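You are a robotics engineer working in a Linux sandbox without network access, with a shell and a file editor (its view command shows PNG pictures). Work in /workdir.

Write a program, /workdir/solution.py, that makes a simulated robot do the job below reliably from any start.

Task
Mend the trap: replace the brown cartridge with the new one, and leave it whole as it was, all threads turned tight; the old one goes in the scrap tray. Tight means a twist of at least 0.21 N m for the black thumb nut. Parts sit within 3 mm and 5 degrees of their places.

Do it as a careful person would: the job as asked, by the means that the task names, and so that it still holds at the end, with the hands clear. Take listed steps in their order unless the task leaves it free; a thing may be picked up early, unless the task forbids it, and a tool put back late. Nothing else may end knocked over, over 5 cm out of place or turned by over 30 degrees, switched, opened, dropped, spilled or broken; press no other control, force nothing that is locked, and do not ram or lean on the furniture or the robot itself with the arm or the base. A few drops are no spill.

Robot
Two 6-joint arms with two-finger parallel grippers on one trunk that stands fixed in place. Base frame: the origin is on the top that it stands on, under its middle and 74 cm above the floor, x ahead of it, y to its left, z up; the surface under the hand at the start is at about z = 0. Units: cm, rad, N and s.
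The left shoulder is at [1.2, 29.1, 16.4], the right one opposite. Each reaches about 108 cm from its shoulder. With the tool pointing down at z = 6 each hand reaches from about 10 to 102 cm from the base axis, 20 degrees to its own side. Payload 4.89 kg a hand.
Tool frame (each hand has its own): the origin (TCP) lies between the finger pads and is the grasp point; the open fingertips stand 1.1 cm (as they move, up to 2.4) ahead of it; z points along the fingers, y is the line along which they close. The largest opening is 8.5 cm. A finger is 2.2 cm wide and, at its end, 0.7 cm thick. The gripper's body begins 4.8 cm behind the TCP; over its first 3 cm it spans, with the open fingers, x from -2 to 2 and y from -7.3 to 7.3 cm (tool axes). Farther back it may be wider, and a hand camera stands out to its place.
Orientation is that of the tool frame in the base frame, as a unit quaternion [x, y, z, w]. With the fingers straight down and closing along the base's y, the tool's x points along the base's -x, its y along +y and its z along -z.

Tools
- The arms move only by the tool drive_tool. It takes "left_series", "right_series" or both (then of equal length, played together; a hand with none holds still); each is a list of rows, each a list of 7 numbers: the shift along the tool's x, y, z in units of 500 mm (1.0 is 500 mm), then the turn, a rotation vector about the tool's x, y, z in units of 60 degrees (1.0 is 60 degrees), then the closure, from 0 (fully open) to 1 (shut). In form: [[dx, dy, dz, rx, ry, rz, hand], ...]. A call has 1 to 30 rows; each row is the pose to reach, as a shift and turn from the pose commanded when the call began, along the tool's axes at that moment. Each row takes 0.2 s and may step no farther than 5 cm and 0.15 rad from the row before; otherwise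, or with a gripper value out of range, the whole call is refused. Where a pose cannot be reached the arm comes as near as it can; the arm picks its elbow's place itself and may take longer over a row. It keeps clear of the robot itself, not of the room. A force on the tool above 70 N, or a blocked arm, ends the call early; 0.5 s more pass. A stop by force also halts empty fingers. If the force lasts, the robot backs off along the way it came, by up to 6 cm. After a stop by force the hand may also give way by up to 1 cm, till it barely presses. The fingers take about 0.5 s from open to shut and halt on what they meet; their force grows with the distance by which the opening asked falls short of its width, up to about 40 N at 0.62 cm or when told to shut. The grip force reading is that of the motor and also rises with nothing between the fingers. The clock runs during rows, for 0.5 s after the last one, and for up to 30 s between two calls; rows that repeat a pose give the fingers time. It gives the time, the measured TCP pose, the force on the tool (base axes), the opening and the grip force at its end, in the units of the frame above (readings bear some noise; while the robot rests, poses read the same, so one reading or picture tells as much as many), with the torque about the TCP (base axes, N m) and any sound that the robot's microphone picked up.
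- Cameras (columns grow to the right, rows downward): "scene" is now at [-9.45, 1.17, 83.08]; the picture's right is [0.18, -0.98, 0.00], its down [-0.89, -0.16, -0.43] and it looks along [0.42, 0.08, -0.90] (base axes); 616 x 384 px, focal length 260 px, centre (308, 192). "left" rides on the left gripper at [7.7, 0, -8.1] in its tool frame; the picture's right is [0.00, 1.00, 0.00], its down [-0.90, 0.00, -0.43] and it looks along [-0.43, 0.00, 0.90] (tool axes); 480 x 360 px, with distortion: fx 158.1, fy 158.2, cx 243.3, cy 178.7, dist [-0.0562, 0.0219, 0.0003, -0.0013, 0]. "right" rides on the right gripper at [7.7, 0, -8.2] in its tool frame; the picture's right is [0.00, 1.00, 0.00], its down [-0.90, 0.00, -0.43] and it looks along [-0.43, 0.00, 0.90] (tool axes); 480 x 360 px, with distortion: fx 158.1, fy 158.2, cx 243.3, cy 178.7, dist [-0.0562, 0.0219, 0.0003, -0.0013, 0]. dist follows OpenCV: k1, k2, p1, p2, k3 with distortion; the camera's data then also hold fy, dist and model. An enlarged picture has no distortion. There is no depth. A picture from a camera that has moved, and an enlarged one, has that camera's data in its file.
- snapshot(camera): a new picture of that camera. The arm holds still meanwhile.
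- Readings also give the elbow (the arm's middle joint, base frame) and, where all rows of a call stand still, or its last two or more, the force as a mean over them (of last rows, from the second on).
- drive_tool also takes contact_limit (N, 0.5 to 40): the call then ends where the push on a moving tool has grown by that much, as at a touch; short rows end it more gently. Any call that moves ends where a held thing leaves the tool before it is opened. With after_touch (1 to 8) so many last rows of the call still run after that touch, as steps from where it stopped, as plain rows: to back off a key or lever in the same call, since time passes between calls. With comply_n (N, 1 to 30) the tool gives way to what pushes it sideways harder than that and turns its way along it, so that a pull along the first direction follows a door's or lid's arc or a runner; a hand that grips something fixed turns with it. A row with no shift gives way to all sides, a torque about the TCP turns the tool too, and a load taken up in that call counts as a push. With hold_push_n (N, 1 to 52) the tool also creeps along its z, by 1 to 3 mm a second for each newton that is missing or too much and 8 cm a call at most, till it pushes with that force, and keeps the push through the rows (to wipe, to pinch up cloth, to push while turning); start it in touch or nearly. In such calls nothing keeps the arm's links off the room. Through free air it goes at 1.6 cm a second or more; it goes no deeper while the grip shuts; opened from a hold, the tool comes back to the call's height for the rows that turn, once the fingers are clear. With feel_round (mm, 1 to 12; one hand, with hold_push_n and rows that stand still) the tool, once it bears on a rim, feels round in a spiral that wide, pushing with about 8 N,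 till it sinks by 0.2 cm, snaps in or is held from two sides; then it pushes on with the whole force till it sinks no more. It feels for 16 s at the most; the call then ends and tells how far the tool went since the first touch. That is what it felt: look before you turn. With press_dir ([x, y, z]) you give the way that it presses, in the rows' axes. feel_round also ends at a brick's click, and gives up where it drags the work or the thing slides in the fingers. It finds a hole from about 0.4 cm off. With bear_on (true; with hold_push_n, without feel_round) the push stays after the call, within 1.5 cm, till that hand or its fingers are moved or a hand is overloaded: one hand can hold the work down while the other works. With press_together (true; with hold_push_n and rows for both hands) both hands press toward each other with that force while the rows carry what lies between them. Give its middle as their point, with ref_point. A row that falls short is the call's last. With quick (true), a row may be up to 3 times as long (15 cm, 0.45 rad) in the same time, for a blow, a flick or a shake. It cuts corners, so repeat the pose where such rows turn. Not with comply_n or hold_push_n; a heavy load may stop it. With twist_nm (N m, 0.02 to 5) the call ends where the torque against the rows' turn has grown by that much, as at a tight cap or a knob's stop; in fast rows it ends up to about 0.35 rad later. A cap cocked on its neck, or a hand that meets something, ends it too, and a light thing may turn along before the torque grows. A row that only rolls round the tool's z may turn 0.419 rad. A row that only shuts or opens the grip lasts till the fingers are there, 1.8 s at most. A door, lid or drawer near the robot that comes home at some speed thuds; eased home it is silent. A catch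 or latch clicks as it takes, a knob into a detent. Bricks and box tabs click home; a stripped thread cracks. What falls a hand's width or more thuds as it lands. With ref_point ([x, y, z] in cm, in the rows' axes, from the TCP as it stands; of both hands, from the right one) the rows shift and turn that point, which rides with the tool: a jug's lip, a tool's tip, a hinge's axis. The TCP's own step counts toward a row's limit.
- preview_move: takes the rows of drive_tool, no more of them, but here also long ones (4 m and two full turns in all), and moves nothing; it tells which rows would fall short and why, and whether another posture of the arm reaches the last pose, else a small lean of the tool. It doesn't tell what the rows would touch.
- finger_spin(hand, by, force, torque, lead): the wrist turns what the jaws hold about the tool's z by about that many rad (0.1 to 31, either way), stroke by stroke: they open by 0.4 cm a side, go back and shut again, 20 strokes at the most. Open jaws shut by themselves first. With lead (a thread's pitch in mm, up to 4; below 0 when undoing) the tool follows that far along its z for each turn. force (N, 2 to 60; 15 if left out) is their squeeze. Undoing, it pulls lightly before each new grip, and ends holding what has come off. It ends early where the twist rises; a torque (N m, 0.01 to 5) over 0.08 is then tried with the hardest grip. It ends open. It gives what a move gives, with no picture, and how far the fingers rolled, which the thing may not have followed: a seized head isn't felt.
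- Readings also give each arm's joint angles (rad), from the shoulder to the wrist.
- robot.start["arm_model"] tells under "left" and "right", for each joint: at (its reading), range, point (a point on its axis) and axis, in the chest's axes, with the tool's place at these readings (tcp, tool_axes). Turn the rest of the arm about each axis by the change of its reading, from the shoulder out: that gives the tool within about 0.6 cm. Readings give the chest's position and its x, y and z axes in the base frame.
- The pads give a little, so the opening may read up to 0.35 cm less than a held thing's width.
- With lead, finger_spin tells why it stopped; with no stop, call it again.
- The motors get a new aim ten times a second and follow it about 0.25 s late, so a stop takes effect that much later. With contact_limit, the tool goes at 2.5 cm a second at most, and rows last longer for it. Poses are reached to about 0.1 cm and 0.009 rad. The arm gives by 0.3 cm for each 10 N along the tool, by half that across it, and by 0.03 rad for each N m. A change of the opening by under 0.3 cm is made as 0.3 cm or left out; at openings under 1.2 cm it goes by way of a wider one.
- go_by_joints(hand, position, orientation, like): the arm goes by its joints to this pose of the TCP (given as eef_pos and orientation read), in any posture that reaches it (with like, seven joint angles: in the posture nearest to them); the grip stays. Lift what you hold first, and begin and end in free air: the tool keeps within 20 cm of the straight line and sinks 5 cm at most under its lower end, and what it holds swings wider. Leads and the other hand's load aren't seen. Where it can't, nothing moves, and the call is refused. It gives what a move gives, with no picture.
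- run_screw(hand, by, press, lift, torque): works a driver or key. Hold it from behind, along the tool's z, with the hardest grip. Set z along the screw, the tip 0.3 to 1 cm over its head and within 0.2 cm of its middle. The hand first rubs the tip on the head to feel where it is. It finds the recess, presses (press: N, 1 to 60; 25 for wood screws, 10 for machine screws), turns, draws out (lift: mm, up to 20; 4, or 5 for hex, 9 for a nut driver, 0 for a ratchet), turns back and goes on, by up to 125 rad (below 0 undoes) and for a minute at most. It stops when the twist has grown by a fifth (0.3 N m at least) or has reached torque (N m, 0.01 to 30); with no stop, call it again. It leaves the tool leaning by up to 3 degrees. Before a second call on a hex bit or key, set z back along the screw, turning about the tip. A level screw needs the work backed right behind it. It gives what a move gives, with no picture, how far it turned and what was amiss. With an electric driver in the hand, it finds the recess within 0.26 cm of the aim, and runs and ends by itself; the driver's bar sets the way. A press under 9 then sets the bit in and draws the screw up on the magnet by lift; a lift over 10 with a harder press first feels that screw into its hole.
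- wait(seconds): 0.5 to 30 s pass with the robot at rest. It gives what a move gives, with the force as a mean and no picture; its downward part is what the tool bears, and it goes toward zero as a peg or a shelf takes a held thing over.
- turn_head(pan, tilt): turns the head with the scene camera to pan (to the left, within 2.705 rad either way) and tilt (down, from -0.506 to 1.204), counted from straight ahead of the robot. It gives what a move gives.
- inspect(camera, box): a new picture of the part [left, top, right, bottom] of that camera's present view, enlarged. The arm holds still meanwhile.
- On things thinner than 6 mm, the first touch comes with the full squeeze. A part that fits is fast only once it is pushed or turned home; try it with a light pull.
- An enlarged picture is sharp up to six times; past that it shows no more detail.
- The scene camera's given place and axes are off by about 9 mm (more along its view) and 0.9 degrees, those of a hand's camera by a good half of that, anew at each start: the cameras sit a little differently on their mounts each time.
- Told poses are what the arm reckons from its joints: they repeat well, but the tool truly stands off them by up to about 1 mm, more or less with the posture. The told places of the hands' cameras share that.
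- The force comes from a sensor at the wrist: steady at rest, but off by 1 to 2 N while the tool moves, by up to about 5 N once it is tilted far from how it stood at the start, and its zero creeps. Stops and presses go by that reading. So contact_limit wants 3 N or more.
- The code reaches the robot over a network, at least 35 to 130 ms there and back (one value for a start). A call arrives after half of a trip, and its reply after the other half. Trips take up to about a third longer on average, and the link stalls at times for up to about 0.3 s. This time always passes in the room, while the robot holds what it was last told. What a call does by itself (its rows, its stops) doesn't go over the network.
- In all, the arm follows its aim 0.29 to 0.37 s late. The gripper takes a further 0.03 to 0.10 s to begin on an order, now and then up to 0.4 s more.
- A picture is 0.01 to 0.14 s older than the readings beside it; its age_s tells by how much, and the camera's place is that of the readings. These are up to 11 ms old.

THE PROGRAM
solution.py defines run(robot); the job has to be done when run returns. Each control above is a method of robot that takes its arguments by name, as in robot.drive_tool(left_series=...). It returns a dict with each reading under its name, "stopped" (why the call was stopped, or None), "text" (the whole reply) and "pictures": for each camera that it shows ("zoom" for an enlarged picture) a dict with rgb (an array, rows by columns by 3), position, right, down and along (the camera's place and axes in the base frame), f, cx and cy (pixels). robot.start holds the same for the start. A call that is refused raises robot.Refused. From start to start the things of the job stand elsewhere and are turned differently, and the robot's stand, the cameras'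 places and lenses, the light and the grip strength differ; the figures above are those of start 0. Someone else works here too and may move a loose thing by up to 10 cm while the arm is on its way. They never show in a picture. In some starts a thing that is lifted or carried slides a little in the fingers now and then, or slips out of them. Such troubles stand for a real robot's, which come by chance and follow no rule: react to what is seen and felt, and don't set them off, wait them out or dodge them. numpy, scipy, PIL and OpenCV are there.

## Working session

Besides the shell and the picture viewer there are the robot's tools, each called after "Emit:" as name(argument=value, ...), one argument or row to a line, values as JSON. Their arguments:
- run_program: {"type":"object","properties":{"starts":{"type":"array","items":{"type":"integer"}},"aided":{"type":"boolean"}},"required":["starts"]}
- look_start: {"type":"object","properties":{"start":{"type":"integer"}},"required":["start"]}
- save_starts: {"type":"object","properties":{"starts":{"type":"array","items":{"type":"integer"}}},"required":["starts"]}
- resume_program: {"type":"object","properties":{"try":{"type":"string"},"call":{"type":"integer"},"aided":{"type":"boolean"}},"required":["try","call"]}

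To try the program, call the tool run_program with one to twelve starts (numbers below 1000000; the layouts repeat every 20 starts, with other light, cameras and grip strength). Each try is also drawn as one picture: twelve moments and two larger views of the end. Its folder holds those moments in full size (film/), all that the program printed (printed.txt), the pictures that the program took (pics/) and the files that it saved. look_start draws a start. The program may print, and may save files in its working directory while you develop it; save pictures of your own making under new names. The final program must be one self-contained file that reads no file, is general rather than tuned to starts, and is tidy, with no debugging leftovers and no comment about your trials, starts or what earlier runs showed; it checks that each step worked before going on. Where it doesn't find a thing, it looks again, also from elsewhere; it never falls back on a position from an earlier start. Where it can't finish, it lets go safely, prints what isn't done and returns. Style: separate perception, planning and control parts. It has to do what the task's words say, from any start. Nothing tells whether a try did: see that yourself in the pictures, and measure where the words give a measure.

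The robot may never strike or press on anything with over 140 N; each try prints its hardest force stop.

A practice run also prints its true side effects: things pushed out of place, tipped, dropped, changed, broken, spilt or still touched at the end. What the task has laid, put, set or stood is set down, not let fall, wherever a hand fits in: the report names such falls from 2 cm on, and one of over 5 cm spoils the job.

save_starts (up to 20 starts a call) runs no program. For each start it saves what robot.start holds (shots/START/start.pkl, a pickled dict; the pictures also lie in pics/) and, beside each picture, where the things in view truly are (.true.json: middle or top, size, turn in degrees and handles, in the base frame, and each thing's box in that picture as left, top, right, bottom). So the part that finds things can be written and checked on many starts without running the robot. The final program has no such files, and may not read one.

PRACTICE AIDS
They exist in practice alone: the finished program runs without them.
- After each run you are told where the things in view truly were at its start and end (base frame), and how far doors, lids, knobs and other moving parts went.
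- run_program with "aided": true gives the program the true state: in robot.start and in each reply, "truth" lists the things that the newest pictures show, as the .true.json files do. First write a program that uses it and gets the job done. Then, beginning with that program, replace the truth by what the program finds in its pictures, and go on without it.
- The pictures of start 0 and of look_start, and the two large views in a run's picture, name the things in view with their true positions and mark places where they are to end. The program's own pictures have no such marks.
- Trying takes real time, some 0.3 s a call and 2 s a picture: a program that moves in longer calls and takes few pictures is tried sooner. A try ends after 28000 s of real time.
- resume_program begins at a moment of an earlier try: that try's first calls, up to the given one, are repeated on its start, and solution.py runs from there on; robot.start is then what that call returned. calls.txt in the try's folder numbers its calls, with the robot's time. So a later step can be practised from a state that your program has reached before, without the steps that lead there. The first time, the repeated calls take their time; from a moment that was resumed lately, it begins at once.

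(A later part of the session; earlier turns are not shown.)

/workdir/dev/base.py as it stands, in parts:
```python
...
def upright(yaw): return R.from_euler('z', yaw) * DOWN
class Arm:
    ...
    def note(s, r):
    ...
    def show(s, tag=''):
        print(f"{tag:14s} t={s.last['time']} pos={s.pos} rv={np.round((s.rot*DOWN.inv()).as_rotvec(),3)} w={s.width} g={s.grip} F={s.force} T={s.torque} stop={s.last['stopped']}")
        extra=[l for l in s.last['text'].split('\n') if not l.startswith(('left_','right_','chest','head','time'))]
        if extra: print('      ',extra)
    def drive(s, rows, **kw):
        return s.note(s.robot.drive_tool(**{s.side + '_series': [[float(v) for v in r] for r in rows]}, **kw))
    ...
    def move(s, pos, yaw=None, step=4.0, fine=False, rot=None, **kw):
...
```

View /workdir/tmp/a.png

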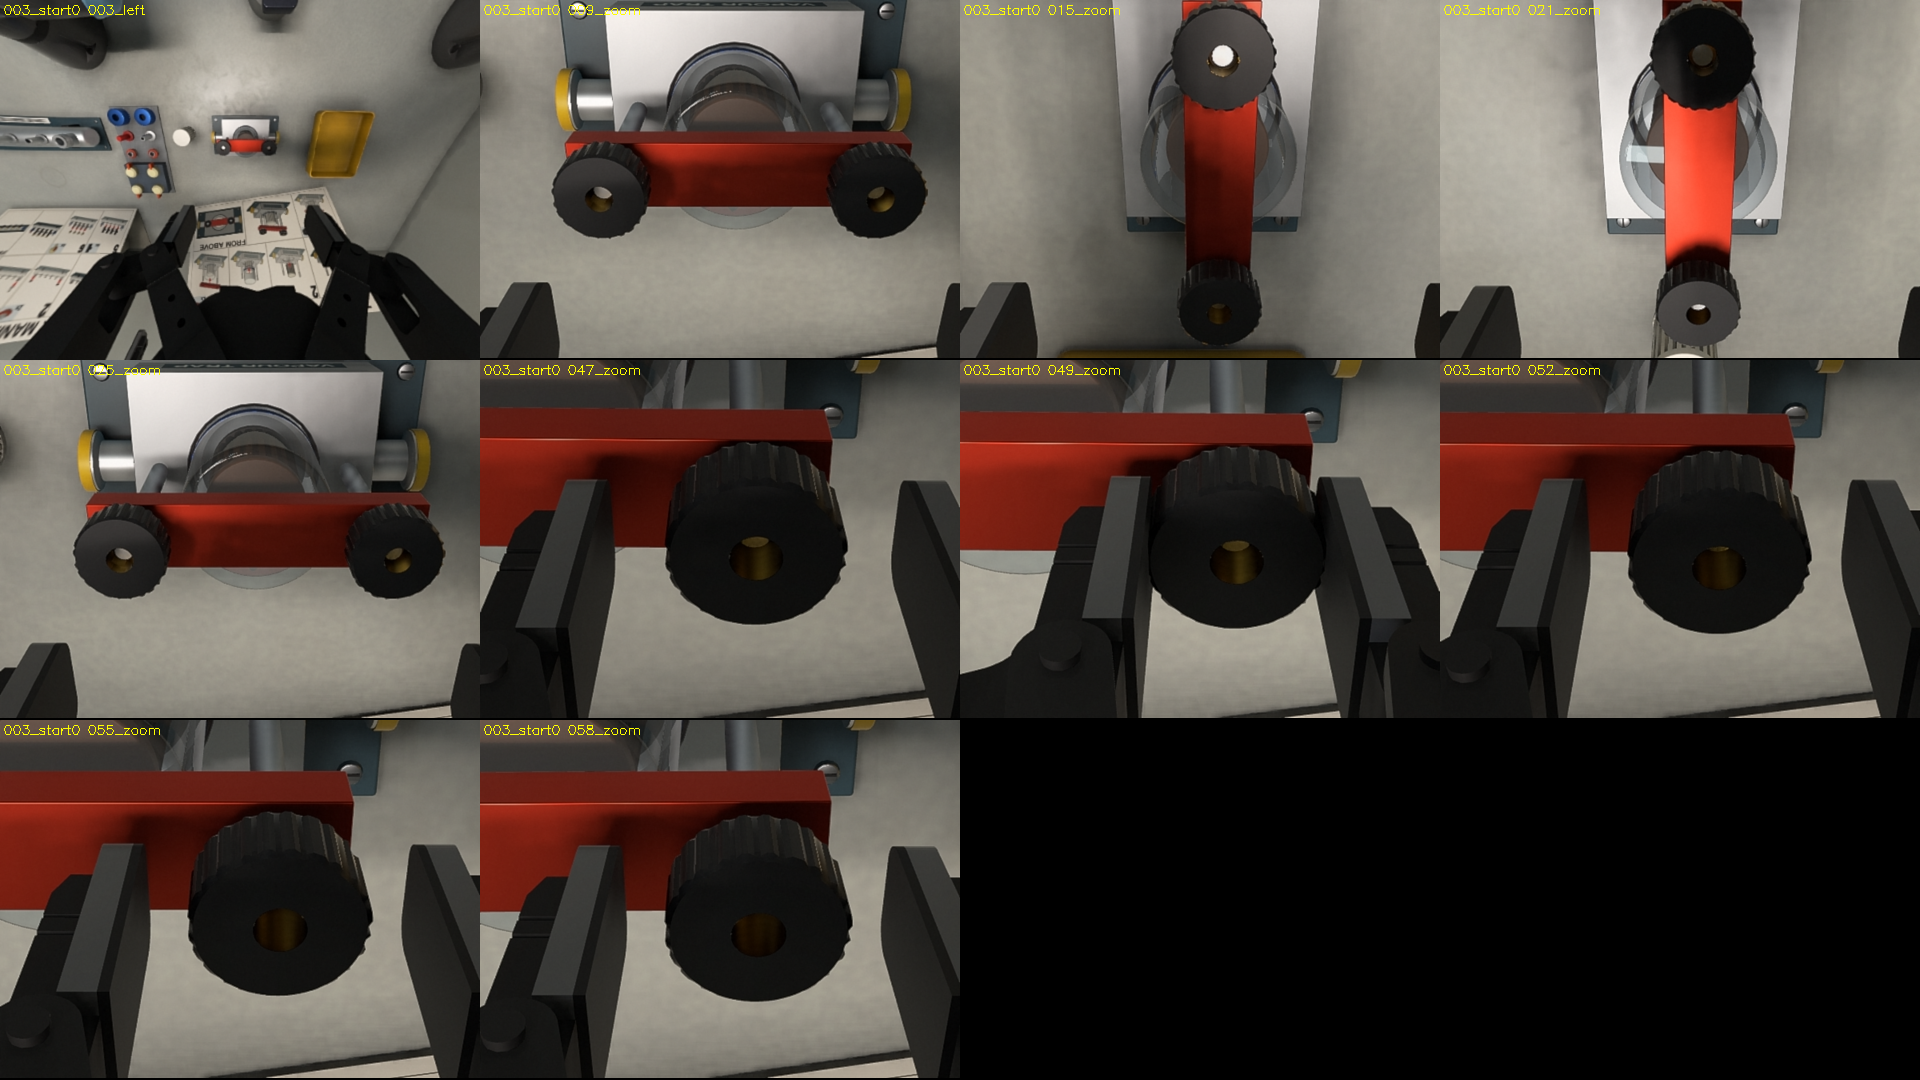

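```bash
cd /workdir; cat > dev/e2.py <<'E'
def run(robot):
    a = Arm(robot,'left')
    cp=a.pos.copy(); cr=a.rot
    rng=np.random.default_rng(0)
    def go(p,yaw=0,hold=1,step=4.0,tag='',**kw):
        nonlocal cp,cr
        rot=upright(yaw)
        d=cr.inv().apply(np.asarray(p,float)-cp); w=(cr.inv()*rot).as_rotvec()
        n=int(max(1,np.ceil(np.linalg.norm(d)/step),np.ceil(np.linalg.norm(w)/0.14)))
        rows=[[*(d*k/n/50),*(w*k/n/np.radians(60)),0] for k in range(1,n+1)]
        a.drive(rows+[rows[-1]]*hold,**kw)
        cp=np.array(p,float); cr=rot
        print(tag,np.round(cp,2),yaw,'err',np.round(a.pos-cp,2),np.round((a.rot*rot.inv()).as_rotvec(),3),a.last['left_joint angles'],a.last['time'])
    go([28.5,-5,34])
    go([28.5,-5,20])
    go([28.5,-5,20],hold=5,tag='hold')
    go([28.5,-5,20],hold=5,tag='hold')
    for i in range(6): go(cp+[0.05,0,0],tag='+x')
    for i in range(6): go(cp-[0.05,0,0],tag='-x')
    for i in range(4): go(cp+[0,0.05,0],tag='+y')
    for i in range(4): go(cp-[0,0.05,0],tag='-y')
    for i in range(3):
        go([28.5,-5,26],tag='up'); go([28.5,-5,20],tag='down')
    for i in range(2):
        go([28.5,-5,26],tag='up',step=0.5); go([28.5,-5,20],tag='down slow',step=0.5)
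    for i in range(2):
        go([20,5,26],tag='away'); go([28.5,-5,26],tag='up'); go([28.5,-5,20],tag='down')
    go([28.5,-5,20],1.5,tag='yaw'); go([28.5,-5,20],0,tag='back')
    go([28.5,-5,20],-1.5,tag='yaw'); go([28.5,-5,20],0,tag='back')
    for i in range(8): go(cp-[0,0,0.3],tag='-z',contact_limit=5)
E
cat dev/base.py dev/e2.py > solution.py
```

```text
(no output)
```

Emit:
run_program(
  starts=[0],
  aided=true,
)

```text
start 0: the program ran to its end; ended at 82 s after 52 calls; force stops 0; side effects: none; picture: runs/004_start0/film.png
truly, at the start (base frame, cm): new cartridge middle [28.0, -20.1, 2.8], turned 31.0 degrees; clear trap hood middle [28.5, -5.0, 6.8], turned -90.0 degrees; red clamp bar middle [28.5, -5.0, 10.9], turned -90.0 degrees; black thumb nut middle [28.5, -0.6, 12.4], turned -90.0 degrees; black thumb nut middle [28.5, -9.4, 12.4], turned -90.0 degrees; brown cartridge middle [28.5, -5.0, 6.1], turned -90.0 degrees; scrap tray top [30.5, 19.0, 0.4], turned -90.0 degrees; cream stem knob middle [43.5, -30.0, 2.8], turned 90.0 degrees; cream stem knob middle [43.5, -36.0, 2.8], turned 90.0 degrees; cream stem knob middle [36.9, -30.0, 2.8], turned -90.0 degrees; cream stem knob middle [36.9, -36.0, 2.8], turned -90.0 degrees; leaflet middle [56.9, 0.9, 13.3], turned -80.0 degrees; fittings board middle [33.5, -33.0, 1.5], turned -90.0 degrees; centring ring middle [32.9, -30.0, 1.8], turned -90.0 degrees; centring ring middle [32.9, -36.0, 1.8], turned -90.0 degrees; hose nipple middle [28.3, -30.0, 2.6], turned -90.0 degrees
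truly, at the end (base frame, cm): new cartridge middle [28.0, -20.1, 2.8], turned 31.0 degrees; clear trap hood middle [28.5, -5.0, 6.8], turned -90.0 degrees; red clamp bar middle [28.5, -5.0, 10.9], turned -90.0 degrees; black thumb nut middle [28.5, -0.6, 12.4], turned -90.0 degrees; black thumb nut middle [28.5, -9.4, 12.4], turned -90.0 degrees; brown cartridge middle [28.5, -5.0, 6.1], turned -90.0 degrees; scrap tray top [30.5, 19.0, 0.4], turned -90.0 degrees; hose nipple middle [28.3, -30.0, 2.6], turned -90.0 degrees; cream stem knob middle [36.9, -30.0, 2.8], turned -90.0 degrees; centring ring middle [32.9, -30.0, 1.8], turned -90.0 degrees; knurled union nut middle [23.5, -29.7, 1.9], turned -90.0 degrees; leaflet middle [56.9, 0.9, 13.3], turned -80.0 degrees; cream stem knob middle [43.5, -30.0, 2.8], turned 90.0 degrees; fittings board middle [33.5, -33.0, 1.5], turned -90.0 degrees; scrap tray middle [30.5, 19.0, 2.0], turned -90.0 degrees; blanking plug middle [28.3, -36.0, 2.6], turned -90.0 degrees
02] [0.864, 0.093, 0.0, 1.857, 1.948, 1.571, 0.866] 44.4
up [28.5 -5.  26. ] 0 err [-0.04  0.01 -0.02] [0.    0.    0.002] [0.864, 0.049, 0.0, 1.744, 1.792, 1.571, 0.866] 47.7
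down slow [28.5 -5.  20. ] 0 err [-0.02  0.01  0.04] [0.    0.002 0.002] [0.864, 0.093, 0.0, 1.855, 1.948, 1.571, 0.866] 51.0
away [20.  5. 26.] 0 err [ 1.13 -2.46 -0.83] [-0.008 -0.006  0.002] [0.881, -0.197, 0.0, 1.993, 1.805, 1.571, 0.885] 53.4
up [28.5 -5.  26. ] 0 err [ 1.15 -2.42 -0.74] [-0.008 -0.004  0.002] [0.876, 0.113, 0.0, 1.695, 1.815, 1.569, 0.878] 55.1
down [28.5 -5.  20. ] 0 err [ 1.18 -2.47 -0.72] [-0.008 -0.004  0.002] [0.876, 0.159, 0.0, 1.803, 1.97, 1.569, 0.878] 56.4
away [20.  5. 26.] 0 err [ 1.1  -2.46 -0.79] [-0.008 -0.006  0.002] [0.881, -0.197, 0.0, 1.995, 1.806, 1.569, 0.883] 58.1
up [28.5 -5.  26. ] 0 err [ 1.17 -2.41 -0.75] [-0.008 -0.004  0.002] [0.876, 0.113, 0.0, 1.695, 1.815, 1.569, 0.878] 59.8
down [28.5 -5.  20. ] 0 err [ 1.17 -2.46 -0.69] [-0.008 -0.004  0.002] [0.876, 0.159, 0.0, 1.803, 1.969, 1.569, 0.88] 61.1
yaw [28.5 -5.  20. ] 1.5 err [ 1.17 -2.47 -0.71] [-0.004 -0.007  0.004] [0.878, 0.161, 0.0, 1.801, 1.969, 1.573, 2.382] 64.2
back [28.5 -5.  20. ] 0 err [ 1.18 -2.46 -0.74] [-0.01  -0.004  0.002] [0.876, 0.159, 0.0, 1.806, 1.974, 1.567, 0.878] 67.3
yaw [28.5 -5.  20. ] -1.5 err [ 1.19 -2.5  -0.69] [-0.003 -0.003  0.003] [0.878, 0.162, 0.0, 1.799, 1.965, 1.571, -0.62] 70.4
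back [28.5 -5.  20. ] 0 err [ 1.2  -2.5  -0.71] [-0.004 -0.006  0.002] [0.878, 0.161, 0.0, 1.801, 1.97, 1.573, 0.88] 73.5
-z [28.5 -5.  19.7] 0 err [ 1.22 -2.5  -0.77] [-0.004 -0.006  0.002] [0.878, 0.164, 0.0, 1.806, 1.977, 1.571, 0.88] 74.6
-z [28.5 -5.  19.4] 0 err [ 1.19 -2.51 -0.76] [-0.004 -0.006  0.002] [0.878, 0.166, 0.0, 1.812, 1.986, 1.571, 0.88] 75.7
-z [28.5 -5.  19.1] 0 err [ 1.2  -2.51 -0.75] [-0.004 -0.006  0.002] [0.878, 0.169, 0.0, 1.817, 1.995, 1.571, 0.88] 76.8
-z [28.5 -5.  18.8] 0 err [ 1.19 -2.49 -0.76] [-0.004 -0.006  0.002] [0.878, 0.173, 0.0, 1.822, 2.002, 1.571, 0.88] 77.9
-z [28.5 -5.  18.5] 0 err [ 1.19 -2.49 -0.75] [-0.004 -0.006  0.002] [0.878, 0.176, 0.0, 1.826, 2.009, 1.571, 0.88] 79.1
-z [28.5 -5.  18.2] 0 err [ 1.21 -2.51 -0.75] [-0.004 -0.006  0.002] [0.878, 0.178, 0.0, 1.831, 2.018, 1.571, 0.88] 80.2
-z [28.5 -5.  17.9] 0 err [ 1.19 -2.5  -0.77] [-0.004 -0.006  0.002] [0.878, 0.182, 0.0, 1.836, 2.026, 1.571, 0.88] 81.3
-z [28.5 -5.  17.6] 0 err [ 1.18 -2.49 -0.75] [-0.004 -0.006  0.002] [0.878, 0.185, 0.0, 1.84, 2.033, 1.571, 0.88] 82.4
```

```bash
cd /workdir; cat runs/004_start0/printed.txt
```

```text
 [28.5 -5.  34. ] 0 err [-0.06  0.04 -0.05] [0.    0.    0.002] [0.864, 0.026, 0.0, 1.562, 1.588, 1.571, 0.866] 2.3
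 [28.5 -5.  20. ] 0 err [0.02 0.   0.01] [0.    0.002 0.002] [0.864, 0.094, 0.0, 1.857, 1.948, 1.571, 0.864] 4.0
hold [28.5 -5.  20. ] 0 err [0.02 0.   0.02] [0.    0.002 0.002] [0.864, 0.093, 0.0, 1.857, 1.95, 1.571, 0.864] 5.9
hold [28.5 -5.  20. ] 0 err [0.02 0.   0.02] [0.    0.002 0.002] [0.864, 0.093, 0.0, 1.857, 1.95, 1.571, 0.864] 7.8
+x [28.55 -5.   20.  ] 0 err [-0.03  0.    0.02] [0.    0.002 0.002] [0.864, 0.093, 0.0, 1.857, 1.95, 1.571, 0.864] 8.9
+x [28.6 -5.  20. ] 0 err [ 0.03  0.02 -0.01] [0.    0.002 0.002] [0.862, 0.094, 0.0, 1.855, 1.95, 1.571, 0.862] 10.0
+x [28.65 -5.   20.  ] 0 err [-0.02  0.02  0.  ] [0.    0.    0.002] [0.862, 0.094, 0.0, 1.855, 1.95, 1.571, 0.862] 11.1
+x [28.7 -5.  20. ] 0 err [0.02 0.03 0.  ] [0.    0.002 0.002] [0.86, 0.094, 0.0, 1.855, 1.95, 1.571, 0.86] 12.2
+x [28.75 -5.   20.  ] 0 err [-0.03  0.03  0.  ] [0.    0.    0.002] [0.86, 0.094, 0.0, 1.855, 1.95, 1.571, 0.86] 13.3
+x [28.8 -5.  20. ] 0 err [-0.    0.08 -0.01] [0.    0.002 0.002] [0.859, 0.096, 0.0, 1.855, 1.95, 1.571, 0.86] 14.4
-x [28.75 -5.   20.  ] 0 err [ 0.05  0.08 -0.01] [0.    0.    0.002] [0.859, 0.096, 0.0, 1.855, 1.95, 1.571, 0.86] 15.5
-x [28.7 -5.  20. ] 0 err [0.01 0.04 0.  ] [0.    0.    0.002] [0.86, 0.094, 0.0, 1.855, 1.95, 1.571, 0.862] 16.6
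-x [28.65 -5.   20.  ] 0 err [0.06 0.04 0.  ] [0.    0.002 0.002] [0.86, 0.094, 0.0, 1.855, 1.95, 1.571, 0.862] 17.8
-x [28.6 -5.  20. ] 0 err [0.   0.03 0.  ] [0.    0.    0.002] [0.862, 0.094, 0.0, 1.855, 1.95, 1.571, 0.864] 18.9
-x [28.55 -5.   20.  ] 0 err [0.05 0.03 0.  ] [0.    0.002 0.002] [0.862, 0.094, 0.0, 1.855, 1.95, 1.571, 0.862] 20.0
-x [28.5 -5.  20. ] 0 err [0.02 0.   0.01] [0.    0.    0.002] [0.864, 0.093, 0.0, 1.857, 1.95, 1.571, 0.864] 21.1
+y [28.5  -4.95 20.  ] 0 err [ 0.02 -0.05  0.01] [0.    0.002 0.002] [0.864, 0.093, 0.0, 1.857, 1.95, 1.571, 0.864] 22.2
+y [28.5 -4.9 20. ] 0 err [ 0.    0.   -0.02] [0.    0.    0.002] [0.862, 0.091, 0.0, 1.859, 1.95, 1.571, 0.864] 23.3
+y [28.5  -4.85 20.  ] 0 err [ 0.   -0.05 -0.03] [0.    0.002 0.002] [0.862, 0.091, 0.0, 1.859, 1.95, 1.571, 0.864] 24.4
+y [28.5 -4.8 20. ] 0 err [-0.02 -0.02 -0.01] [0.    0.    0.002] [0.862, 0.089, 0.0, 1.862, 1.95, 1.571, 0.862] 25.5
-y [28.5  -4.85 20.  ] 0 err [-0.02  0.03 -0.02] [0.    0.    0.002] [0.862, 0.089, 0.0, 1.862, 1.95, 1.571, 0.862] 26.6
-y [28.5 -4.9 20. ] 0 err [-0.02  0.   -0.03] [0.    0.002 0.002] [0.862, 0.091, 0.0, 1.859, 1.95, 1.571, 0.864] 27.7
-y [28.5  -4.95 20.  ] 0 err [-0.02  0.05 -0.02] [0.    0.    0.002] [0.862, 0.091, 0.0, 1.859, 1.95, 1.571, 0.864] 28.8
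-y [28.5 -5.  20. ] 0 err [-0.01 -0.01 -0.02] [0.    0.002 0.002] [0.864, 0.094, 0.0, 1.857, 1.95, 1.571, 0.866] 29.9
up [28.5 -5.  26. ] 0 err [0. 0. 0.] [0.    0.    0.002] [0.864, 0.049, 0.0, 1.744, 1.792, 1.571, 0.866] 31.2
down [28.5 -5.  20. ] 0 err [ 0.   -0.01 -0.02] [0.    0.002 0.002] [0.864, 0.093, 0.0, 1.857, 1.948, 1.571, 0.866] 32.5
up [28.5 -5.  26. ] 0 err [-0.01  0.01  0.02] [0.    0.    0.002] [0.864, 0.049, 0.0, 1.744, 1.792, 1.571, 0.866] 33.8
down [28.5 -5.  20. ] 0 err [-0.01  0.    0.01] [0.    0.002 0.002] [0.864, 0.093, 0.0, 1.857, 1.948, 1.571, 0.866] 35.1
up [28.5 -5.  26. ] 0 err [0.02 0.02 0.04] [0.    0.    0.002] [0.864, 0.049, 0.0, 1.742, 1.792, 1.571, 0.866] 36.5
down [28.5 -5.  20. ] 0 err [-0.01  0.01  0.05] [0.    0.002 0.002] [0.864, 0.093, 0.0, 1.855, 1.948, 1.571, 0.866] 37.8
up [28.5 -5.  26. ] 0 err [-0.02  0.03 -0.02] [0.    0.    0.002] [0.864, 0.049, 0.0, 1.744, 1.792, 1.571, 0.866] 41.1
down slow [28.5 -5.  20. ] 0 err [-0.01  0.    0.03] [0.    0.002 0.002] [0.864, 0.093, 0.0, 1.857, 1.948, 1.571, 0.866] 44.4
up [28.5 -5.  26. ] 0 err [-0.04  0.01 -0.02] [0.    0.    0.002] [0.864, 0.049, 0.0, 1.744, 1.792, 1.571, 0.866] 47.7
down slow [28.5 -5.  20. ] 0 err [-0.02  0.01  0.04] [0.    0.002 0.002] [0.864, 0.093, 0.0, 1.855, 1.948, 1.571, 0.866] 51.0
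away [20.  5. 26.] 0 err [ 1.13 -2.46 -0.83] [-0.008 -0.006  0.002] [0.881, -0.197, 0.0, 1.993, 1.805, 1.571, 0.885] 53.4
up [28.5 -5.  26. ] 0 err [ 1.15 -2.42 -0.74] [-0.008 -0.004  0.002] [0.876, 0.113, 0.0, 1.695, 1.815, 1.569, 0.878] 55.1
down [28.5 -5.  20. ] 0 err [ 1.18 -2.47 -0.72] [-0.008 -0.004  0.002] [0.876, 0.159, 0.0, 1.803, 1.97, 1.569, 0.878] 56.4
away [20.  5. 26.] 0 err [ 1.1  -2.46 -0.79] [-0.008 -0.006  0.002] [0.881, -0.197, 0.0, 1.995, 1.806, 1.569, 0.883] 58.1
up [28.5 -5.  26. ] 0 err [ 1.17 -2.41 -0.75] [-0.008 -0.004  0.002] [0.876, 0.113, 0.0, 1.695, 1.815, 1.569, 0.878] 59.8
down [28.5 -5.  20. ] 0 err [ 1.17 -2.46 -0.69] [-0.008 -0.004  0.002] [0.876, 0.159, 0.0, 1.803, 1.969, 1.569, 0.88] 61.1
yaw [28.5 -5.  20. ] 1.5 err [ 1.17 -2.47 -0.71] [-0.004 -0.007  0.004] [0.878, 0.161, 0.0, 1.801, 1.969, 1.573, 2.382] 64.2
back [28.5 -5.  20. ] 0 err [ 1.18 -2.46 -0.74] [-0.01  -0.004  0.002] [0.876, 0.159, 0.0, 1.806, 1.974, 1.567, 0.878] 67.3
yaw [28.5 -5.  20. ] -1.5 err [ 1.19 -2.5  -0.69] [-0.003 -0.003  0.003] [0.878, 0.162, 0.0, 1.799, 1.965, 1.571, -0.62] 70.4
back [28.5 -5.  20. ] 0 err [ 1.2  -2.5  -0.71] [-0.004 -0.006  0.002] [0.878, 0.161, 0.0, 1.801, 1.97, 1.573, 0.88] 73.5
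-z [28.5 -5.  19.7] 0 err [ 1.22 -2.5  -0.77] [-0.004 -0.006  0.002] [0.878, 0.164, 0.0, 1.806, 1.977, 1.571, 0.88] 74.6
-z [28.5 -5.  19.4] 0 err [ 1.19 -2.51 -0.76] [-0.004 -0.006  0.002] [0.878, 0.166, 0.0, 1.812, 1.986, 1.571, 0.88] 75.7
-z [28.5 -5.  19.1] 0 err [ 1.2  -2.51 -0.75] [-0.004 -0.006  0.002] [0.878, 0.169, 0.0, 1.817, 1.995, 1.571, 0.88] 76.8
-z [28.5 -5.  18.8] 0 err [ 1.19 -2.49 -0.76] [-0.004 -0.006  0.002] [0.878, 0.173, 0.0, 1.822, 2.002, 1.571, 0.88] 77.9
-z [28.5 -5.  18.5] 0 err [ 1.19 -2.49 -0.75] [-0.004 -0.006  0.002] [0.878, 0.176, 0.0, 1.826, 2.009, 1.571, 0.88] 79.1
-z [28.5 -5.  18.2] 0 err [ 1.21 -2.51 -0.75] [-0.004 -0.006  0.002] [0.878, 0.178, 0.0, 1.831, 2.018, 1.571, 0.88] 80.2
-z [28.5 -5.  17.9] 0 err [ 1.19 -2.5  -0.77] [-0.004 -0.006  0.002] [0.878, 0.182, 0.0, 1.836, 2.026, 1.571, 0.88] 81.3
-z [28.5 -5.  17.6] 0 err [ 1.18 -2.49 -0.75] [-0.004 -0.006  0.002] [0.878, 0.185, 0.0, 1.84, 2.033, 1.571, 0.88] 82.4
```

```bash
cd /workdir; cat > dev/e3.py <<'E'
def run(robot):
    a = Arm(robot,'left'); b=Arm(robot,'right')
    a.move([28.5,-5,34],0); a.move([28.5,-5,26],0)
    a.move([20,5,26],0); a.show('short'); print(a.last['text'])
    a.move([28.5,-5,26],0)
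    def pv(a,pts,yaw):
        rows=[]
        for p in pts:
            d=a.rot.inv().apply(np.array(p,float)-a.pos); w=(a.rot.inv()*upright(yaw)).as_rotvec()
            rows.append([*map(float,d/50),*map(float,w/np.radians(60)),0])
        return robot.preview_move(**{a.side+'_series':rows})
    r=pv(a,[[20,5,26]],0); print(r)
    r=pv(a,[[30,5,26]],0); print(r)
    for p in ([25.5,29,18],[25.5,29,6],[23.5,9.4,14],[23.5,12.3,5],[15.5,0.2,5],[11.5,-5.7,5],[6.6,-11.2,5],[14.3,-19.8,5],[43.8,0,5],[25.5,24,6],[12,10,3]):
        for yaw in (0,1.57,-1.57):
            r=pv(a,[[p[0],p[1],22],p],yaw); print('L',p,yaw,r['text'][:400].replace('\n',' | '))
E
cat dev/base.py dev/e3.py > solution.py
```

```text
(no output)
```

Emit:
run_program(
  starts=[0],
  aided=true,
)

```text
start 0: the program ran to its end; ended at 10 s after 39 calls; force stops 0; side effects: none; picture: runs/005_start0/film.png
truly, at the start (base frame, cm): new cartridge middle [28.0, -20.1, 2.8], turned 31.0 degrees; clear trap hood middle [28.5, -5.0, 6.8], turned -90.0 degrees; red clamp bar middle [28.5, -5.0, 10.9], turned -90.0 degrees; black thumb nut middle [28.5, -0.6, 12.4], turned -90.0 degrees; black thumb nut middle [28.5, -9.4, 12.4], turned -90.0 degrees; brown cartridge middle [28.5, -5.0, 6.1], turned -90.0 degrees; scrap tray top [30.5, 19.0, 0.4], turned -90.0 degrees; cream stem knob middle [43.5, -30.0, 2.8], turned 90.0 degrees; cream stem knob middle [43.5, -36.0, 2.8], turned 90.0 degrees; cream stem knob middle [36.9, -30.0, 2.8], turned -90.0 degrees; cream stem knob middle [36.9, -36.0, 2.8], turned -90.0 degrees; leaflet middle [56.9, 0.9, 13.3], turned -80.0 degrees; fittings board middle [33.5, -33.0, 1.5], turned -90.0 degrees; centring ring middle [32.9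, -30.0, 1.8], turned -90.0 degrees; centring ring middle [32.9, -36.0, 1.8], turned -90.0 degrees; hose nipple middle [28.3, -30.0, 2.6], turned -90.0 degrees
truly, at the end (base frame, cm): new cartridge middle [28.0, -20.1, 2.8], turned 31.0 degrees; clear trap hood middle [28.5, -5.0, 6.8], turned -90.0 degrees; red clamp bar middle [28.5, -5.0, 10.9], turned -90.0 degrees; black thumb nut middle [28.5, -0.6, 12.4], turned -90.0 degrees; black thumb nut middle [28.5, -9.4, 12.4], turned -90.0 degrees; brown cartridge middle [28.5, -5.0, 6.1], turned -90.0 degrees; scrap tray top [30.5, 19.0, 0.4], turned -90.0 degrees; cream stem knob middle [43.5, -30.0, 2.8], turned 90.0 degrees; cream stem knob middle [43.5, -36.0, 2.8], turned 90.0 degrees; cream stem knob middle [36.9, -30.0, 2.8], turned -90.0 degrees; leaflet middle [56.9, 0.9, 13.3], turned -80.0 degrees; hose nipple middle [28.3, -30.0, 2.6], turned -90.0 degrees; scrap tray middle [30.5, 19.0, 2.0], turned -90.0 degrees; cream stem knob middle [36.9, -36.0, 2.8], turned -90.0 degrees; knurled union nut middle [23.5, -29.7, 1.9], turned -90.0 degrees; centring ring middle [32.9, -30.0, 1.8], turned -90.0 degrees
 1.9], 'size': [4.0, 4.0, 2.5], 'yaw': -90.0, 'tilt': 0, 'foot_top_z': [0.6, 3.1]}, {'name': 'centring ring', 'centre': [32.9, -30.0, 1.8], 'size': [2.6, 2.6, 1.2], 'yaw': -90.0, 'tilt': 0, 'foot_top_z': [1.2, 2.4]}], 'pictures': {}}
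L [25.5, 29, 18] 0 every row is in reach
L [25.5, 29, 18] 1.57 every row is in reach
L [25.5, 29, 18] -1.57 every row is in reach
L [25.5, 29, 6] 0 every row is in reach
L [25.5, 29, 6] 1.57 every row is in reach
L [25.5, 29, 6] -1.57 every row is in reach
L [23.5, 9.4, 14] 0 every row is in reach
L [23.5, 9.4, 14] 1.57 every row is in reach
L [23.5, 9.4, 14] -1.57 every row is in reach
L [23.5, 12.3, 5] 0 every row is in reach
L [23.5, 12.3, 5] 1.57 every row is in reach
L [23.5, 12.3, 5] -1.57 every row is in reach
L [15.5, 0.2, 5] 0 every row is in reach
L [15.5, 0.2, 5] 1.57 every row is in reach
L [15.5, 0.2, 5] -1.57 every row is in reach
L [11.5, -5.7, 5] 0 every row is in reach
L [11.5, -5.7, 5] 1.57 every row is in reach
L [11.5, -5.7, 5] -1.57 every row is in reach
L [6.6, -11.2, 5] 0 every row is in reach
L [6.6, -11.2, 5] 1.57 left hand would fall short: row 2 (row 2: the arm would meet the other arm; short by 10.2 cm and 0.0 rad; no clear posture reaches the last pose from here; it does with the tool turned by [-0.262, 0.0, 0.0] rad about the base axes)
L [6.6, -11.2, 5] -1.57 every row is in reach
L [14.3, -19.8, 5] 0 left hand would fall short: row 2 (row 2: the arm would meet the other arm; short by 12.5 cm and 0.0 rad; no clear posture reaches the last pose from here; it does with the tool turned by [-0.262, 0.0, 0.0] rad about the base axes)
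L [14.3, -19.8, 5] 1.57 left hand would fall short: row 2 (row 2: the arm would meet the other arm; short by 16.2 cm and 0.0 rad; no clear posture reaches the last pose from here; it does with the tool turned by [-0.262, 0.0, 0.0] rad about the base axes)
L [14.3, -19.8, 5] -1.57 left hand would fall short: row 2 (row 2: the arm would meet the other arm; short by 16.2 cm and 0.0 rad; no clear posture reaches the last pose from here; it does with the tool turned by [0.0, 0.262, 0.0] rad about the base axes)
L [43.8, 0, 5] 0 every row is in reach
L [43.8, 0, 5] 1.57 every row is in reach
L [43.8, 0, 5] -1.57 every row is in reach
L [25.5, 24, 6] 0 every row is in reach
L [25.5, 24, 6] 1.57 every row is in reach
L [25.5, 24, 6] -1.57 every row is in reach
L [12, 10, 3] 0 every row is in reach
L [12, 10, 3] 1.57 every row is in reach
L [12, 10, 3] -1.57 every row is in reach
```

```bash
cd /workdir; cat runs/005_start0/printed.txt | cut -c1-600
```

```text
short          t=6.0 pos=[21.17  2.52 25.72] rv=[-0.004 -0.002  0.002] w=8.52 g=0.1 F=[-0.1  0.5  0.2] T=[-0.09 -0.01  0.  ] stop=stopped in row 5 (left hand): the arm was blocked (forearm on something outside); the commanded pose is now the measured one
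       ["left joints allow a turn about the tool's z of: [3.84, -2.094]", 'the left forearm leant on something, up to 85 N', 'hardest press of base, trunk or arm so far: 46 N', 'stops so far: 1', 'stopped in row 5 (left hand): the arm was blocked (forearm on something outside); the commanded pose is now the measured one']
time: 6.0
left_eef_pos: [21.17, 2.52, 25.72]
left_orientation: [-0.001, 1.0, -0.002, 0.001]
left_contact_force: [-0.1, 0.5, 0.2]
left_torque: [-0.09, -0.01, 0.0]
left_width: 8.52
left_finger_force: 0.1
left_joint angles: [0.881, -0.197, 0.0, 1.979, 1.785, 1.571, 0.883]
left_elbow: [0.18, 48.0, 58.11]
right_eef_pos: [50.44, -24.57, 33.5]
right_orientation: [0.0, 1.0, 0.0, 0.0]
right_contact_force: [0.0, -0.2, 0.0]
right_torque: [0.01, -0.02, 0.0]
right_width: 8.52
right_finger_force: 0.1
right_joint angles: [0.089, -0.079, 0.0, 1.677, 1.599, 1.571, 0.089]
right_elbow: [2.6, -41.61, 58.8]
left joints allow a turn about the tool's z of: [3.84, -2.094]
the left forearm leant on something, up to 85 N
chest position: [0.01, -0.0, 16.4]
chest axes: [[1.0, 0.0, 0.0], [0.0, 1.0, 0.0], [0.0, 0.0, 1.0]]
head pan, tilt: [0.178, 1.129]
hardest press of base, trunk or arm so far: 46 N
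stops so far: 1
stopped in row 5 (left hand): the arm was blocked (forearm on something outside); the commanded pose is now the measured one
{'stopped': None, 'text': 'every row is in reach', 'every row is in reach': '', 'truth': [{'name': 'new cartridge', 'centre': [28.0, -20.1, 2.8], 'size': [4.0, 4.0, 5.5], 'yaw': 31.0, 'tilt': 0, 'foot_top_z': [0.0, 5.5]}, {'name': 'clear trap hood', 'centre': [28.5, -5.0, 6.8], 'size': [5.8, 5.8, 7.0], 'yaw': -90.0, 'tilt': 0, 'foot_top_z': [3.3, 10.3]}, {'name': 'red clamp bar', 'centre': [28.5, -5.0, 10.9], 'size': [11.6, 2.4, 1.2], 'yaw': -90.0, 'tilt': 0, 'foot_top_z': [10.3, 11.5]}, {'name': 'black thumb nut', 'centre': [28.5, -0.6, 12.4], 'size': [3.0, 3.0, 1.8], 'yaw': -90.0, 'tilt': 0,
{'stopped': None, 'text': 'every row is in reach', 'every row is in reach': '', 'truth': [{'name': 'new cartridge', 'centre': [28.0, -20.1, 2.8], 'size': [4.0, 4.0, 5.5], 'yaw': 31.0, 'tilt': 0, 'foot_top_z': [0.0, 5.5]}, {'name': 'clear trap hood', 'centre': [28.5, -5.0, 6.8], 'size': [5.8, 5.8, 7.0], 'yaw': -90.0, 'tilt': 0, 'foot_top_z': [3.3, 10.3]}, {'name': 'red clamp bar', 'centre': [28.5, -5.0, 10.9], 'size': [11.6, 2.4, 1.2], 'yaw': -90.0, 'tilt': 0, 'foot_top_z': [10.3, 11.5]}, {'name': 'black thumb nut', 'centre': [28.5, -0.6, 12.4], 'size': [3.0, 3.0, 1.8], 'yaw': -90.0, 'tilt': 0,
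L [25.5, 29, 18] 0 every row is in reach
L [25.5, 29, 18] 1.57 every row is in reach
L [25.5, 29, 18] -1.57 every row is in reach
L [25.5, 29, 6] 0 every row is in reach
L [25.5, 29, 6] 1.57 every row is in reach
L [25.5, 29, 6] -1.57 every row is in reach
L [23.5, 9.4, 14] 0 every row is in reach
L [23.5, 9.4, 14] 1.57 every row is in reach
L [23.5, 9.4, 14] -1.57 every row is in reach
L [23.5, 12.3, 5] 0 every row is in reach
L [23.5, 12.3, 5] 1.57 every row is in reach
L [23.5, 12.3, 5] -1.57 every row is in reach
L [15.5, 0.2, 5] 0 every row is in reach
L [15.5, 0.2, 5] 1.57 every row is in reach
L [15.5, 0.2, 5] -1.57 every row is in reach
L [11.5, -5.7, 5] 0 every row is in reach
L [11.5, -5.7, 5] 1.57 every row is in reach
L [11.5, -5.7, 5] -1.57 every row is in reach
L [6.6, -11.2, 5] 0 every row is in reach
L [6.6, -11.2, 5] 1.57 left hand would fall short: row 2 (row 2: the arm would meet the other arm; short by 10.2 cm and 0.0 rad; no clear posture reaches the last pose from here; it does with the tool turned by [-0.262, 0.0, 0.0] rad about the base axes)
L [6.6, -11.2, 5] -1.57 every row is in reach
L [14.3, -19.8, 5] 0 left hand would fall short: row 2 (row 2: the arm would meet the other arm; short by 12.5 cm and 0.0 rad; no clear posture reaches the last pose from here; it does with the tool turned by [-0.262, 0.0, 0.0] rad about the base axes)
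L [14.3, -19.8, 5] 1.57 left hand would fall short: row 2 (row 2: the arm would meet the other arm; short by 16.2 cm and 0.0 rad; no clear posture reaches the last pose from here; it does with the tool turned by [-0.262, 0.0, 0.0] rad about the base axes)
L [14.3, -19.8, 5] -1.57 left hand would fall short: row 2 (row 2: the arm would meet the other arm; short by 16.2 cm and 0.0 rad; no clear posture reaches the last pose from here; it does with the tool turned by [0.0, 0.262, 0.0] rad about the base axes)
L [43.8, 0, 5] 0 every row is in reach
L [43.8, 0, 5] 1.57 every row is in reach
L [43.8, 0, 5] -1.57 every row is in reach
L [25.5, 24, 6] 0 every row is in reach
L [25.5, 24, 6] 1.57 every row is in reach
L [25.5, 24, 6] -1.57 every row is in reach
L [12, 10, 3] 0 every row is in reach
L [12, 10, 3] 1.57 every row is in reach
L [12, 10, 3] -1.57 every row is in reach
```

View /workdir/runs/005_start0/film.png

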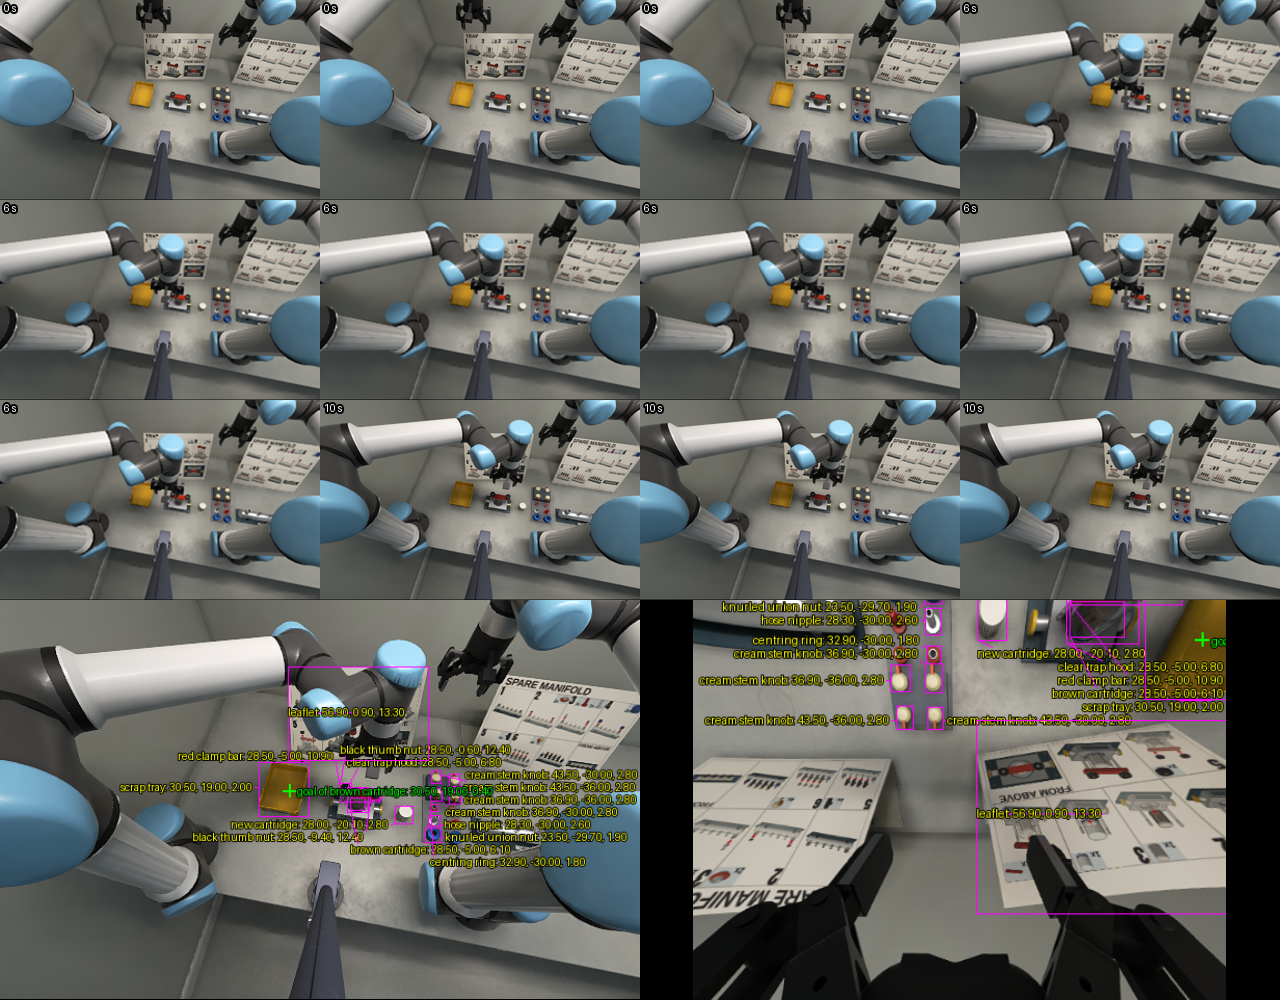

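```bash
cd /workdir; cat > dev/e4.py <<'E'
def run(robot):
    l = Arm(robot,'left'); a=Arm(robot,'right')
    l.move([50,36,44],0); l.show('left'); print(l.last['left_elbow'])
    a.note(l.last)
    a.move([28.5,-10,34],0); a.move([28.5,-5,24],0); a.show('r')
    def pv(a,pts,yaw):
        rows=[]
        for p in pts:
            d=a.rot.inv().apply(np.array(p,float)-a.pos); w=(a.rot.inv()*upright(yaw)).as_rotvec()
            rows.append([*map(float,d/50),*map(float,w/np.radians(60)),0])
        return robot.preview_move(**{a.side+'_series':rows})
    for p in ([25.5,29,6],[25.5,36,6],[16,29,6],[36,34,6],[23.5,9.4,14],[23.5,12.3,5],[15.5,0.2,5],[11.5,-5.7,5],[6.6,-11.2,5],[14.3,-19.8,5],[16.7,-17.6,5],[22.5,-20.7,5],[43.8,0,5],[12,10,3],[8,10,3],[4,0,3],[4,-5,3],[8,-22,5],[10,-25,5],[17,-28,5],[0,-15,5],[5,-18,5]):
        out=[]
        for yaw in (0,0.8,1.57,2.3,-0.8,-1.57,-2.3,-3.1):
            r=pv(a,[[p[0],p[1],22],p],yaw); t=r['text']
            out.append(f"{yaw}:"+('ok' if t.startswith('every') else t[t.find('(')+1:t.find(' cm')].replace('the arm would meet','').replace('short by','')))
        print('R',p,' | '.join(out))
E
cat dev/base.py dev/e4.py > solution.py
python3 - <<'E'
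import pickle,numpy as np
def bp(p,u,v,z):
    d=p['along']+p['right']*(u-p['cx'])/p['f']+p['down']*(v-p['cy'])/p['f']
    return p['position']+d*(z-p['position'][2])/d[2]
p=pickle.load(open('shots/0/start.pkl','rb'))['pictures']['scene']
print(bp(p,222,92,0),bp(p,135,272,0),bp(p,560,338,0),bp(p,316,292,0))
p=pickle.load(open('shots/11/start.pkl','rb'))['pictures']['scene']
print(bp(p,790-616,195,0),bp(p,930-616,58,0),bp(p,948-616,330,0))
E
```

```text
[69.52777609 52.98612979  0.        ] [-7.11660842 55.77302785  0.        ] [ -2.82242733 -69.10446795   0.        ] [-2.97250965 -0.09934233  0.        ]
[-8.74193503 62.35255145  0.        ] [67.3370653 69.4004457  0.       ] [-5.94139369  0.58565713  0.        ]
```

Emit:
run_program(
  starts=[0],
)

```text
start 0: the program ran to its end; ended at 19 s after 179 calls; force stops 0; side effects: none; picture: runs/006_start0/film.png
truly, at the start (base frame, cm): new cartridge middle [28.0, -20.1, 2.8], turned 31.0 degrees; clear trap hood middle [28.5, -5.0, 6.8], turned -90.0 degrees; red clamp bar middle [28.5, -5.0, 10.9], turned -90.0 degrees; black thumb nut middle [28.5, -0.6, 12.4], turned -90.0 degrees; black thumb nut middle [28.5, -9.4, 12.4], turned -90.0 degrees; brown cartridge middle [28.5, -5.0, 6.1], turned -90.0 degrees; scrap tray top [30.5, 19.0, 0.4], turned -90.0 degrees; cream stem knob middle [43.5, -30.0, 2.8], turned 90.0 degrees; cream stem knob middle [43.5, -36.0, 2.8], turned 90.0 degrees; cream stem knob middle [36.9, -30.0, 2.8], turned -90.0 degrees; cream stem knob middle [36.9, -36.0, 2.8], turned -90.0 degrees; leaflet middle [56.9, 0.9, 13.3], turned -80.0 degrees; fittings board middle [33.5, -33.0, 1.5], turned -90.0 degrees; centring ring middle [32.9, -30.0, 1.8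], turned -90.0 degrees; centring ring middle [32.9, -36.0, 1.8], turned -90.0 degrees; hose nipple middle [28.3, -30.0, 2.6], turned -90.0 degrees
truly, at the end (base frame, cm): new cartridge middle [28.0, -20.1, 2.8], turned 31.0 degrees; clear trap hood middle [28.5, -5.0, 6.8], turned -90.0 degrees; red clamp bar middle [28.5, -5.0, 10.9], turned -90.0 degrees; black thumb nut middle [28.5, -0.6, 12.4], turned -90.0 degrees; black thumb nut middle [28.5, -9.4, 12.4], turned -90.0 degrees; brown cartridge middle [28.5, -5.0, 6.1], turned -90.0 degrees; scrap tray top [30.5, 19.0, 0.4], turned -90.0 degrees; leaflet middle [56.9, 0.9, 13.3], turned -80.0 degrees; hose nipple middle [28.3, -30.0, 2.6], turned -90.0 degrees; scrap tray middle [30.5, 19.0, 2.0], turned -90.0 degrees; knurled union nut middle [23.5, -29.7, 1.9], turned -90.0 degrees; cream stem knob middle [36.9, -30.0, 2.8], turned -90.0 degrees; centring ring middle [32.9, -30.0, 1.8], turned -90.0 degrees; cream stem knob middle [43.5, -30.0, 2.8], turned 90.0 degrees; fittings board middle [33.5, -33.0, 1.5], turned -90.0 degrees; blanking plug middle [28.3, -36.0, 2.6], turned -90.0 degrees
.57:ok | 2.3:ok | -0.8:ok | -1.57:ok | -2.3:row 1: joint 6 at its end (1 is at the shoulder);  3.6 | -3.1:row 1: joint 6 at its end (1 is at the shoulder);  7.8
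R [8, 10, 3] 0:ok | 0.8:ok | 1.57:ok | 2.3:ok | -0.8:ok | -1.57:row 2:  the other arm;  9.7 | -2.3:row 1: joint 6 at its end (1 is at the shoulder);  4.7 | -3.1:row 1: joint 6 at its end (1 is at the shoulder);  9.3
R [4, 0, 3] 0:row 1:  the robot's body;  2.3 | 0.8:row 2:  the robot's body;  8.3 | 1.57:row 1:  the robot's body;  1.6 | 2.3:row 2:  the robot's body;  8.5 | -0.8:row 2:  the robot's body;  8.3 | -1.57:row 1:  the robot's body;  1.7 | -2.3:row 1: joint 6 at its end (1 is at the shoulder);  4.6 | -3.1:row 1: joint 6 at its end (1 is at the shoulder);  9.0
R [4, -5, 3] 0:row 2:  the robot's body;  7.6 | 0.8:row 2:  the robot's body;  19.0 | 1.57:row 2:  the robot's body;  3.1 | 2.3:row 2:  the robot's body;  4.0 | -0.8:row 2:  the robot's body;  18.9 | -1.57:row 2:  the robot's body;  3.1 | -2.3:row 1: joint 6 at its end (1 is at the shoulder);  4.1 | -3.1:row 1: joint 6 at its end (1 is at the shoulder);  8.5
R [8, -22, 5] 0:row 2:  the robot's body;  2.0 | 0.8:row 2:  the robot's body;  8.9 | 1.57:row 2:  the robot's body;  2.0 | 2.3:row 2:  the robot's body;  12.0 | -0.8:row 2:  the robot's body;  12.1 | -1.57:row 2:  the robot's body;  2.0 | -2.3:row 2:  the robot's body;  2.0 | -3.1:row 1: joint 6 at its end (1 is at the shoulder);  6.4
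R [10, -25, 5] 0:row 2:  the robot's body;  10.6 | 0.8:row 2:  the robot's body;  10.8 | 1.57:row 1:  the robot's body;  0.7 | 2.3:row 1:  the robot's body;  1.0 | -0.8:row 1:  the robot's body;  1.0 | -1.57:row 1:  the robot's body;  0.8 | -2.3:row 2:  the robot's body;  9.6 | -3.1:row 1: joint 6 at its end (1 is at the shoulder);  5.2
R [17, -28, 5] 0:row 2:  the robot's body;  10.9 | 0.8:row 2:  the robot's body;  16.2 | 1.57:row 1:  the robot's body;  0.6 | 2.3:row 2:  the robot's body;  16.9 | -0.8:row 2:  the robot's body;  16.6 | -1.57:row 1:  the robot's body;  0.5 | -2.3:row 2:  the robot's body;  16.5 | -3.1:row 1: joint 6 at its end (1 is at the shoulder);  1.1
R [0, -15, 5] 0:ok | 0.8:ok | 1.57:ok | 2.3:ok | -0.8:ok | -1.57:ok | -2.3:row 1: joint 6 at its end (1 is at the shoulder);  4.9 | -3.1:row 1: joint 6 at its end (1 is at the shoulder);  10.1
R [5, -18, 5] 0:ok | 0.8:ok | 1.57:ok | 2.3:ok | -0.8:ok | -1.57:ok | -2.3:row 1: joint 6 at its end (1 is at the shoulder);  2.3 | -3.1:row 1: joint 6 at its end (1 is at the shoulder);  7.8
```

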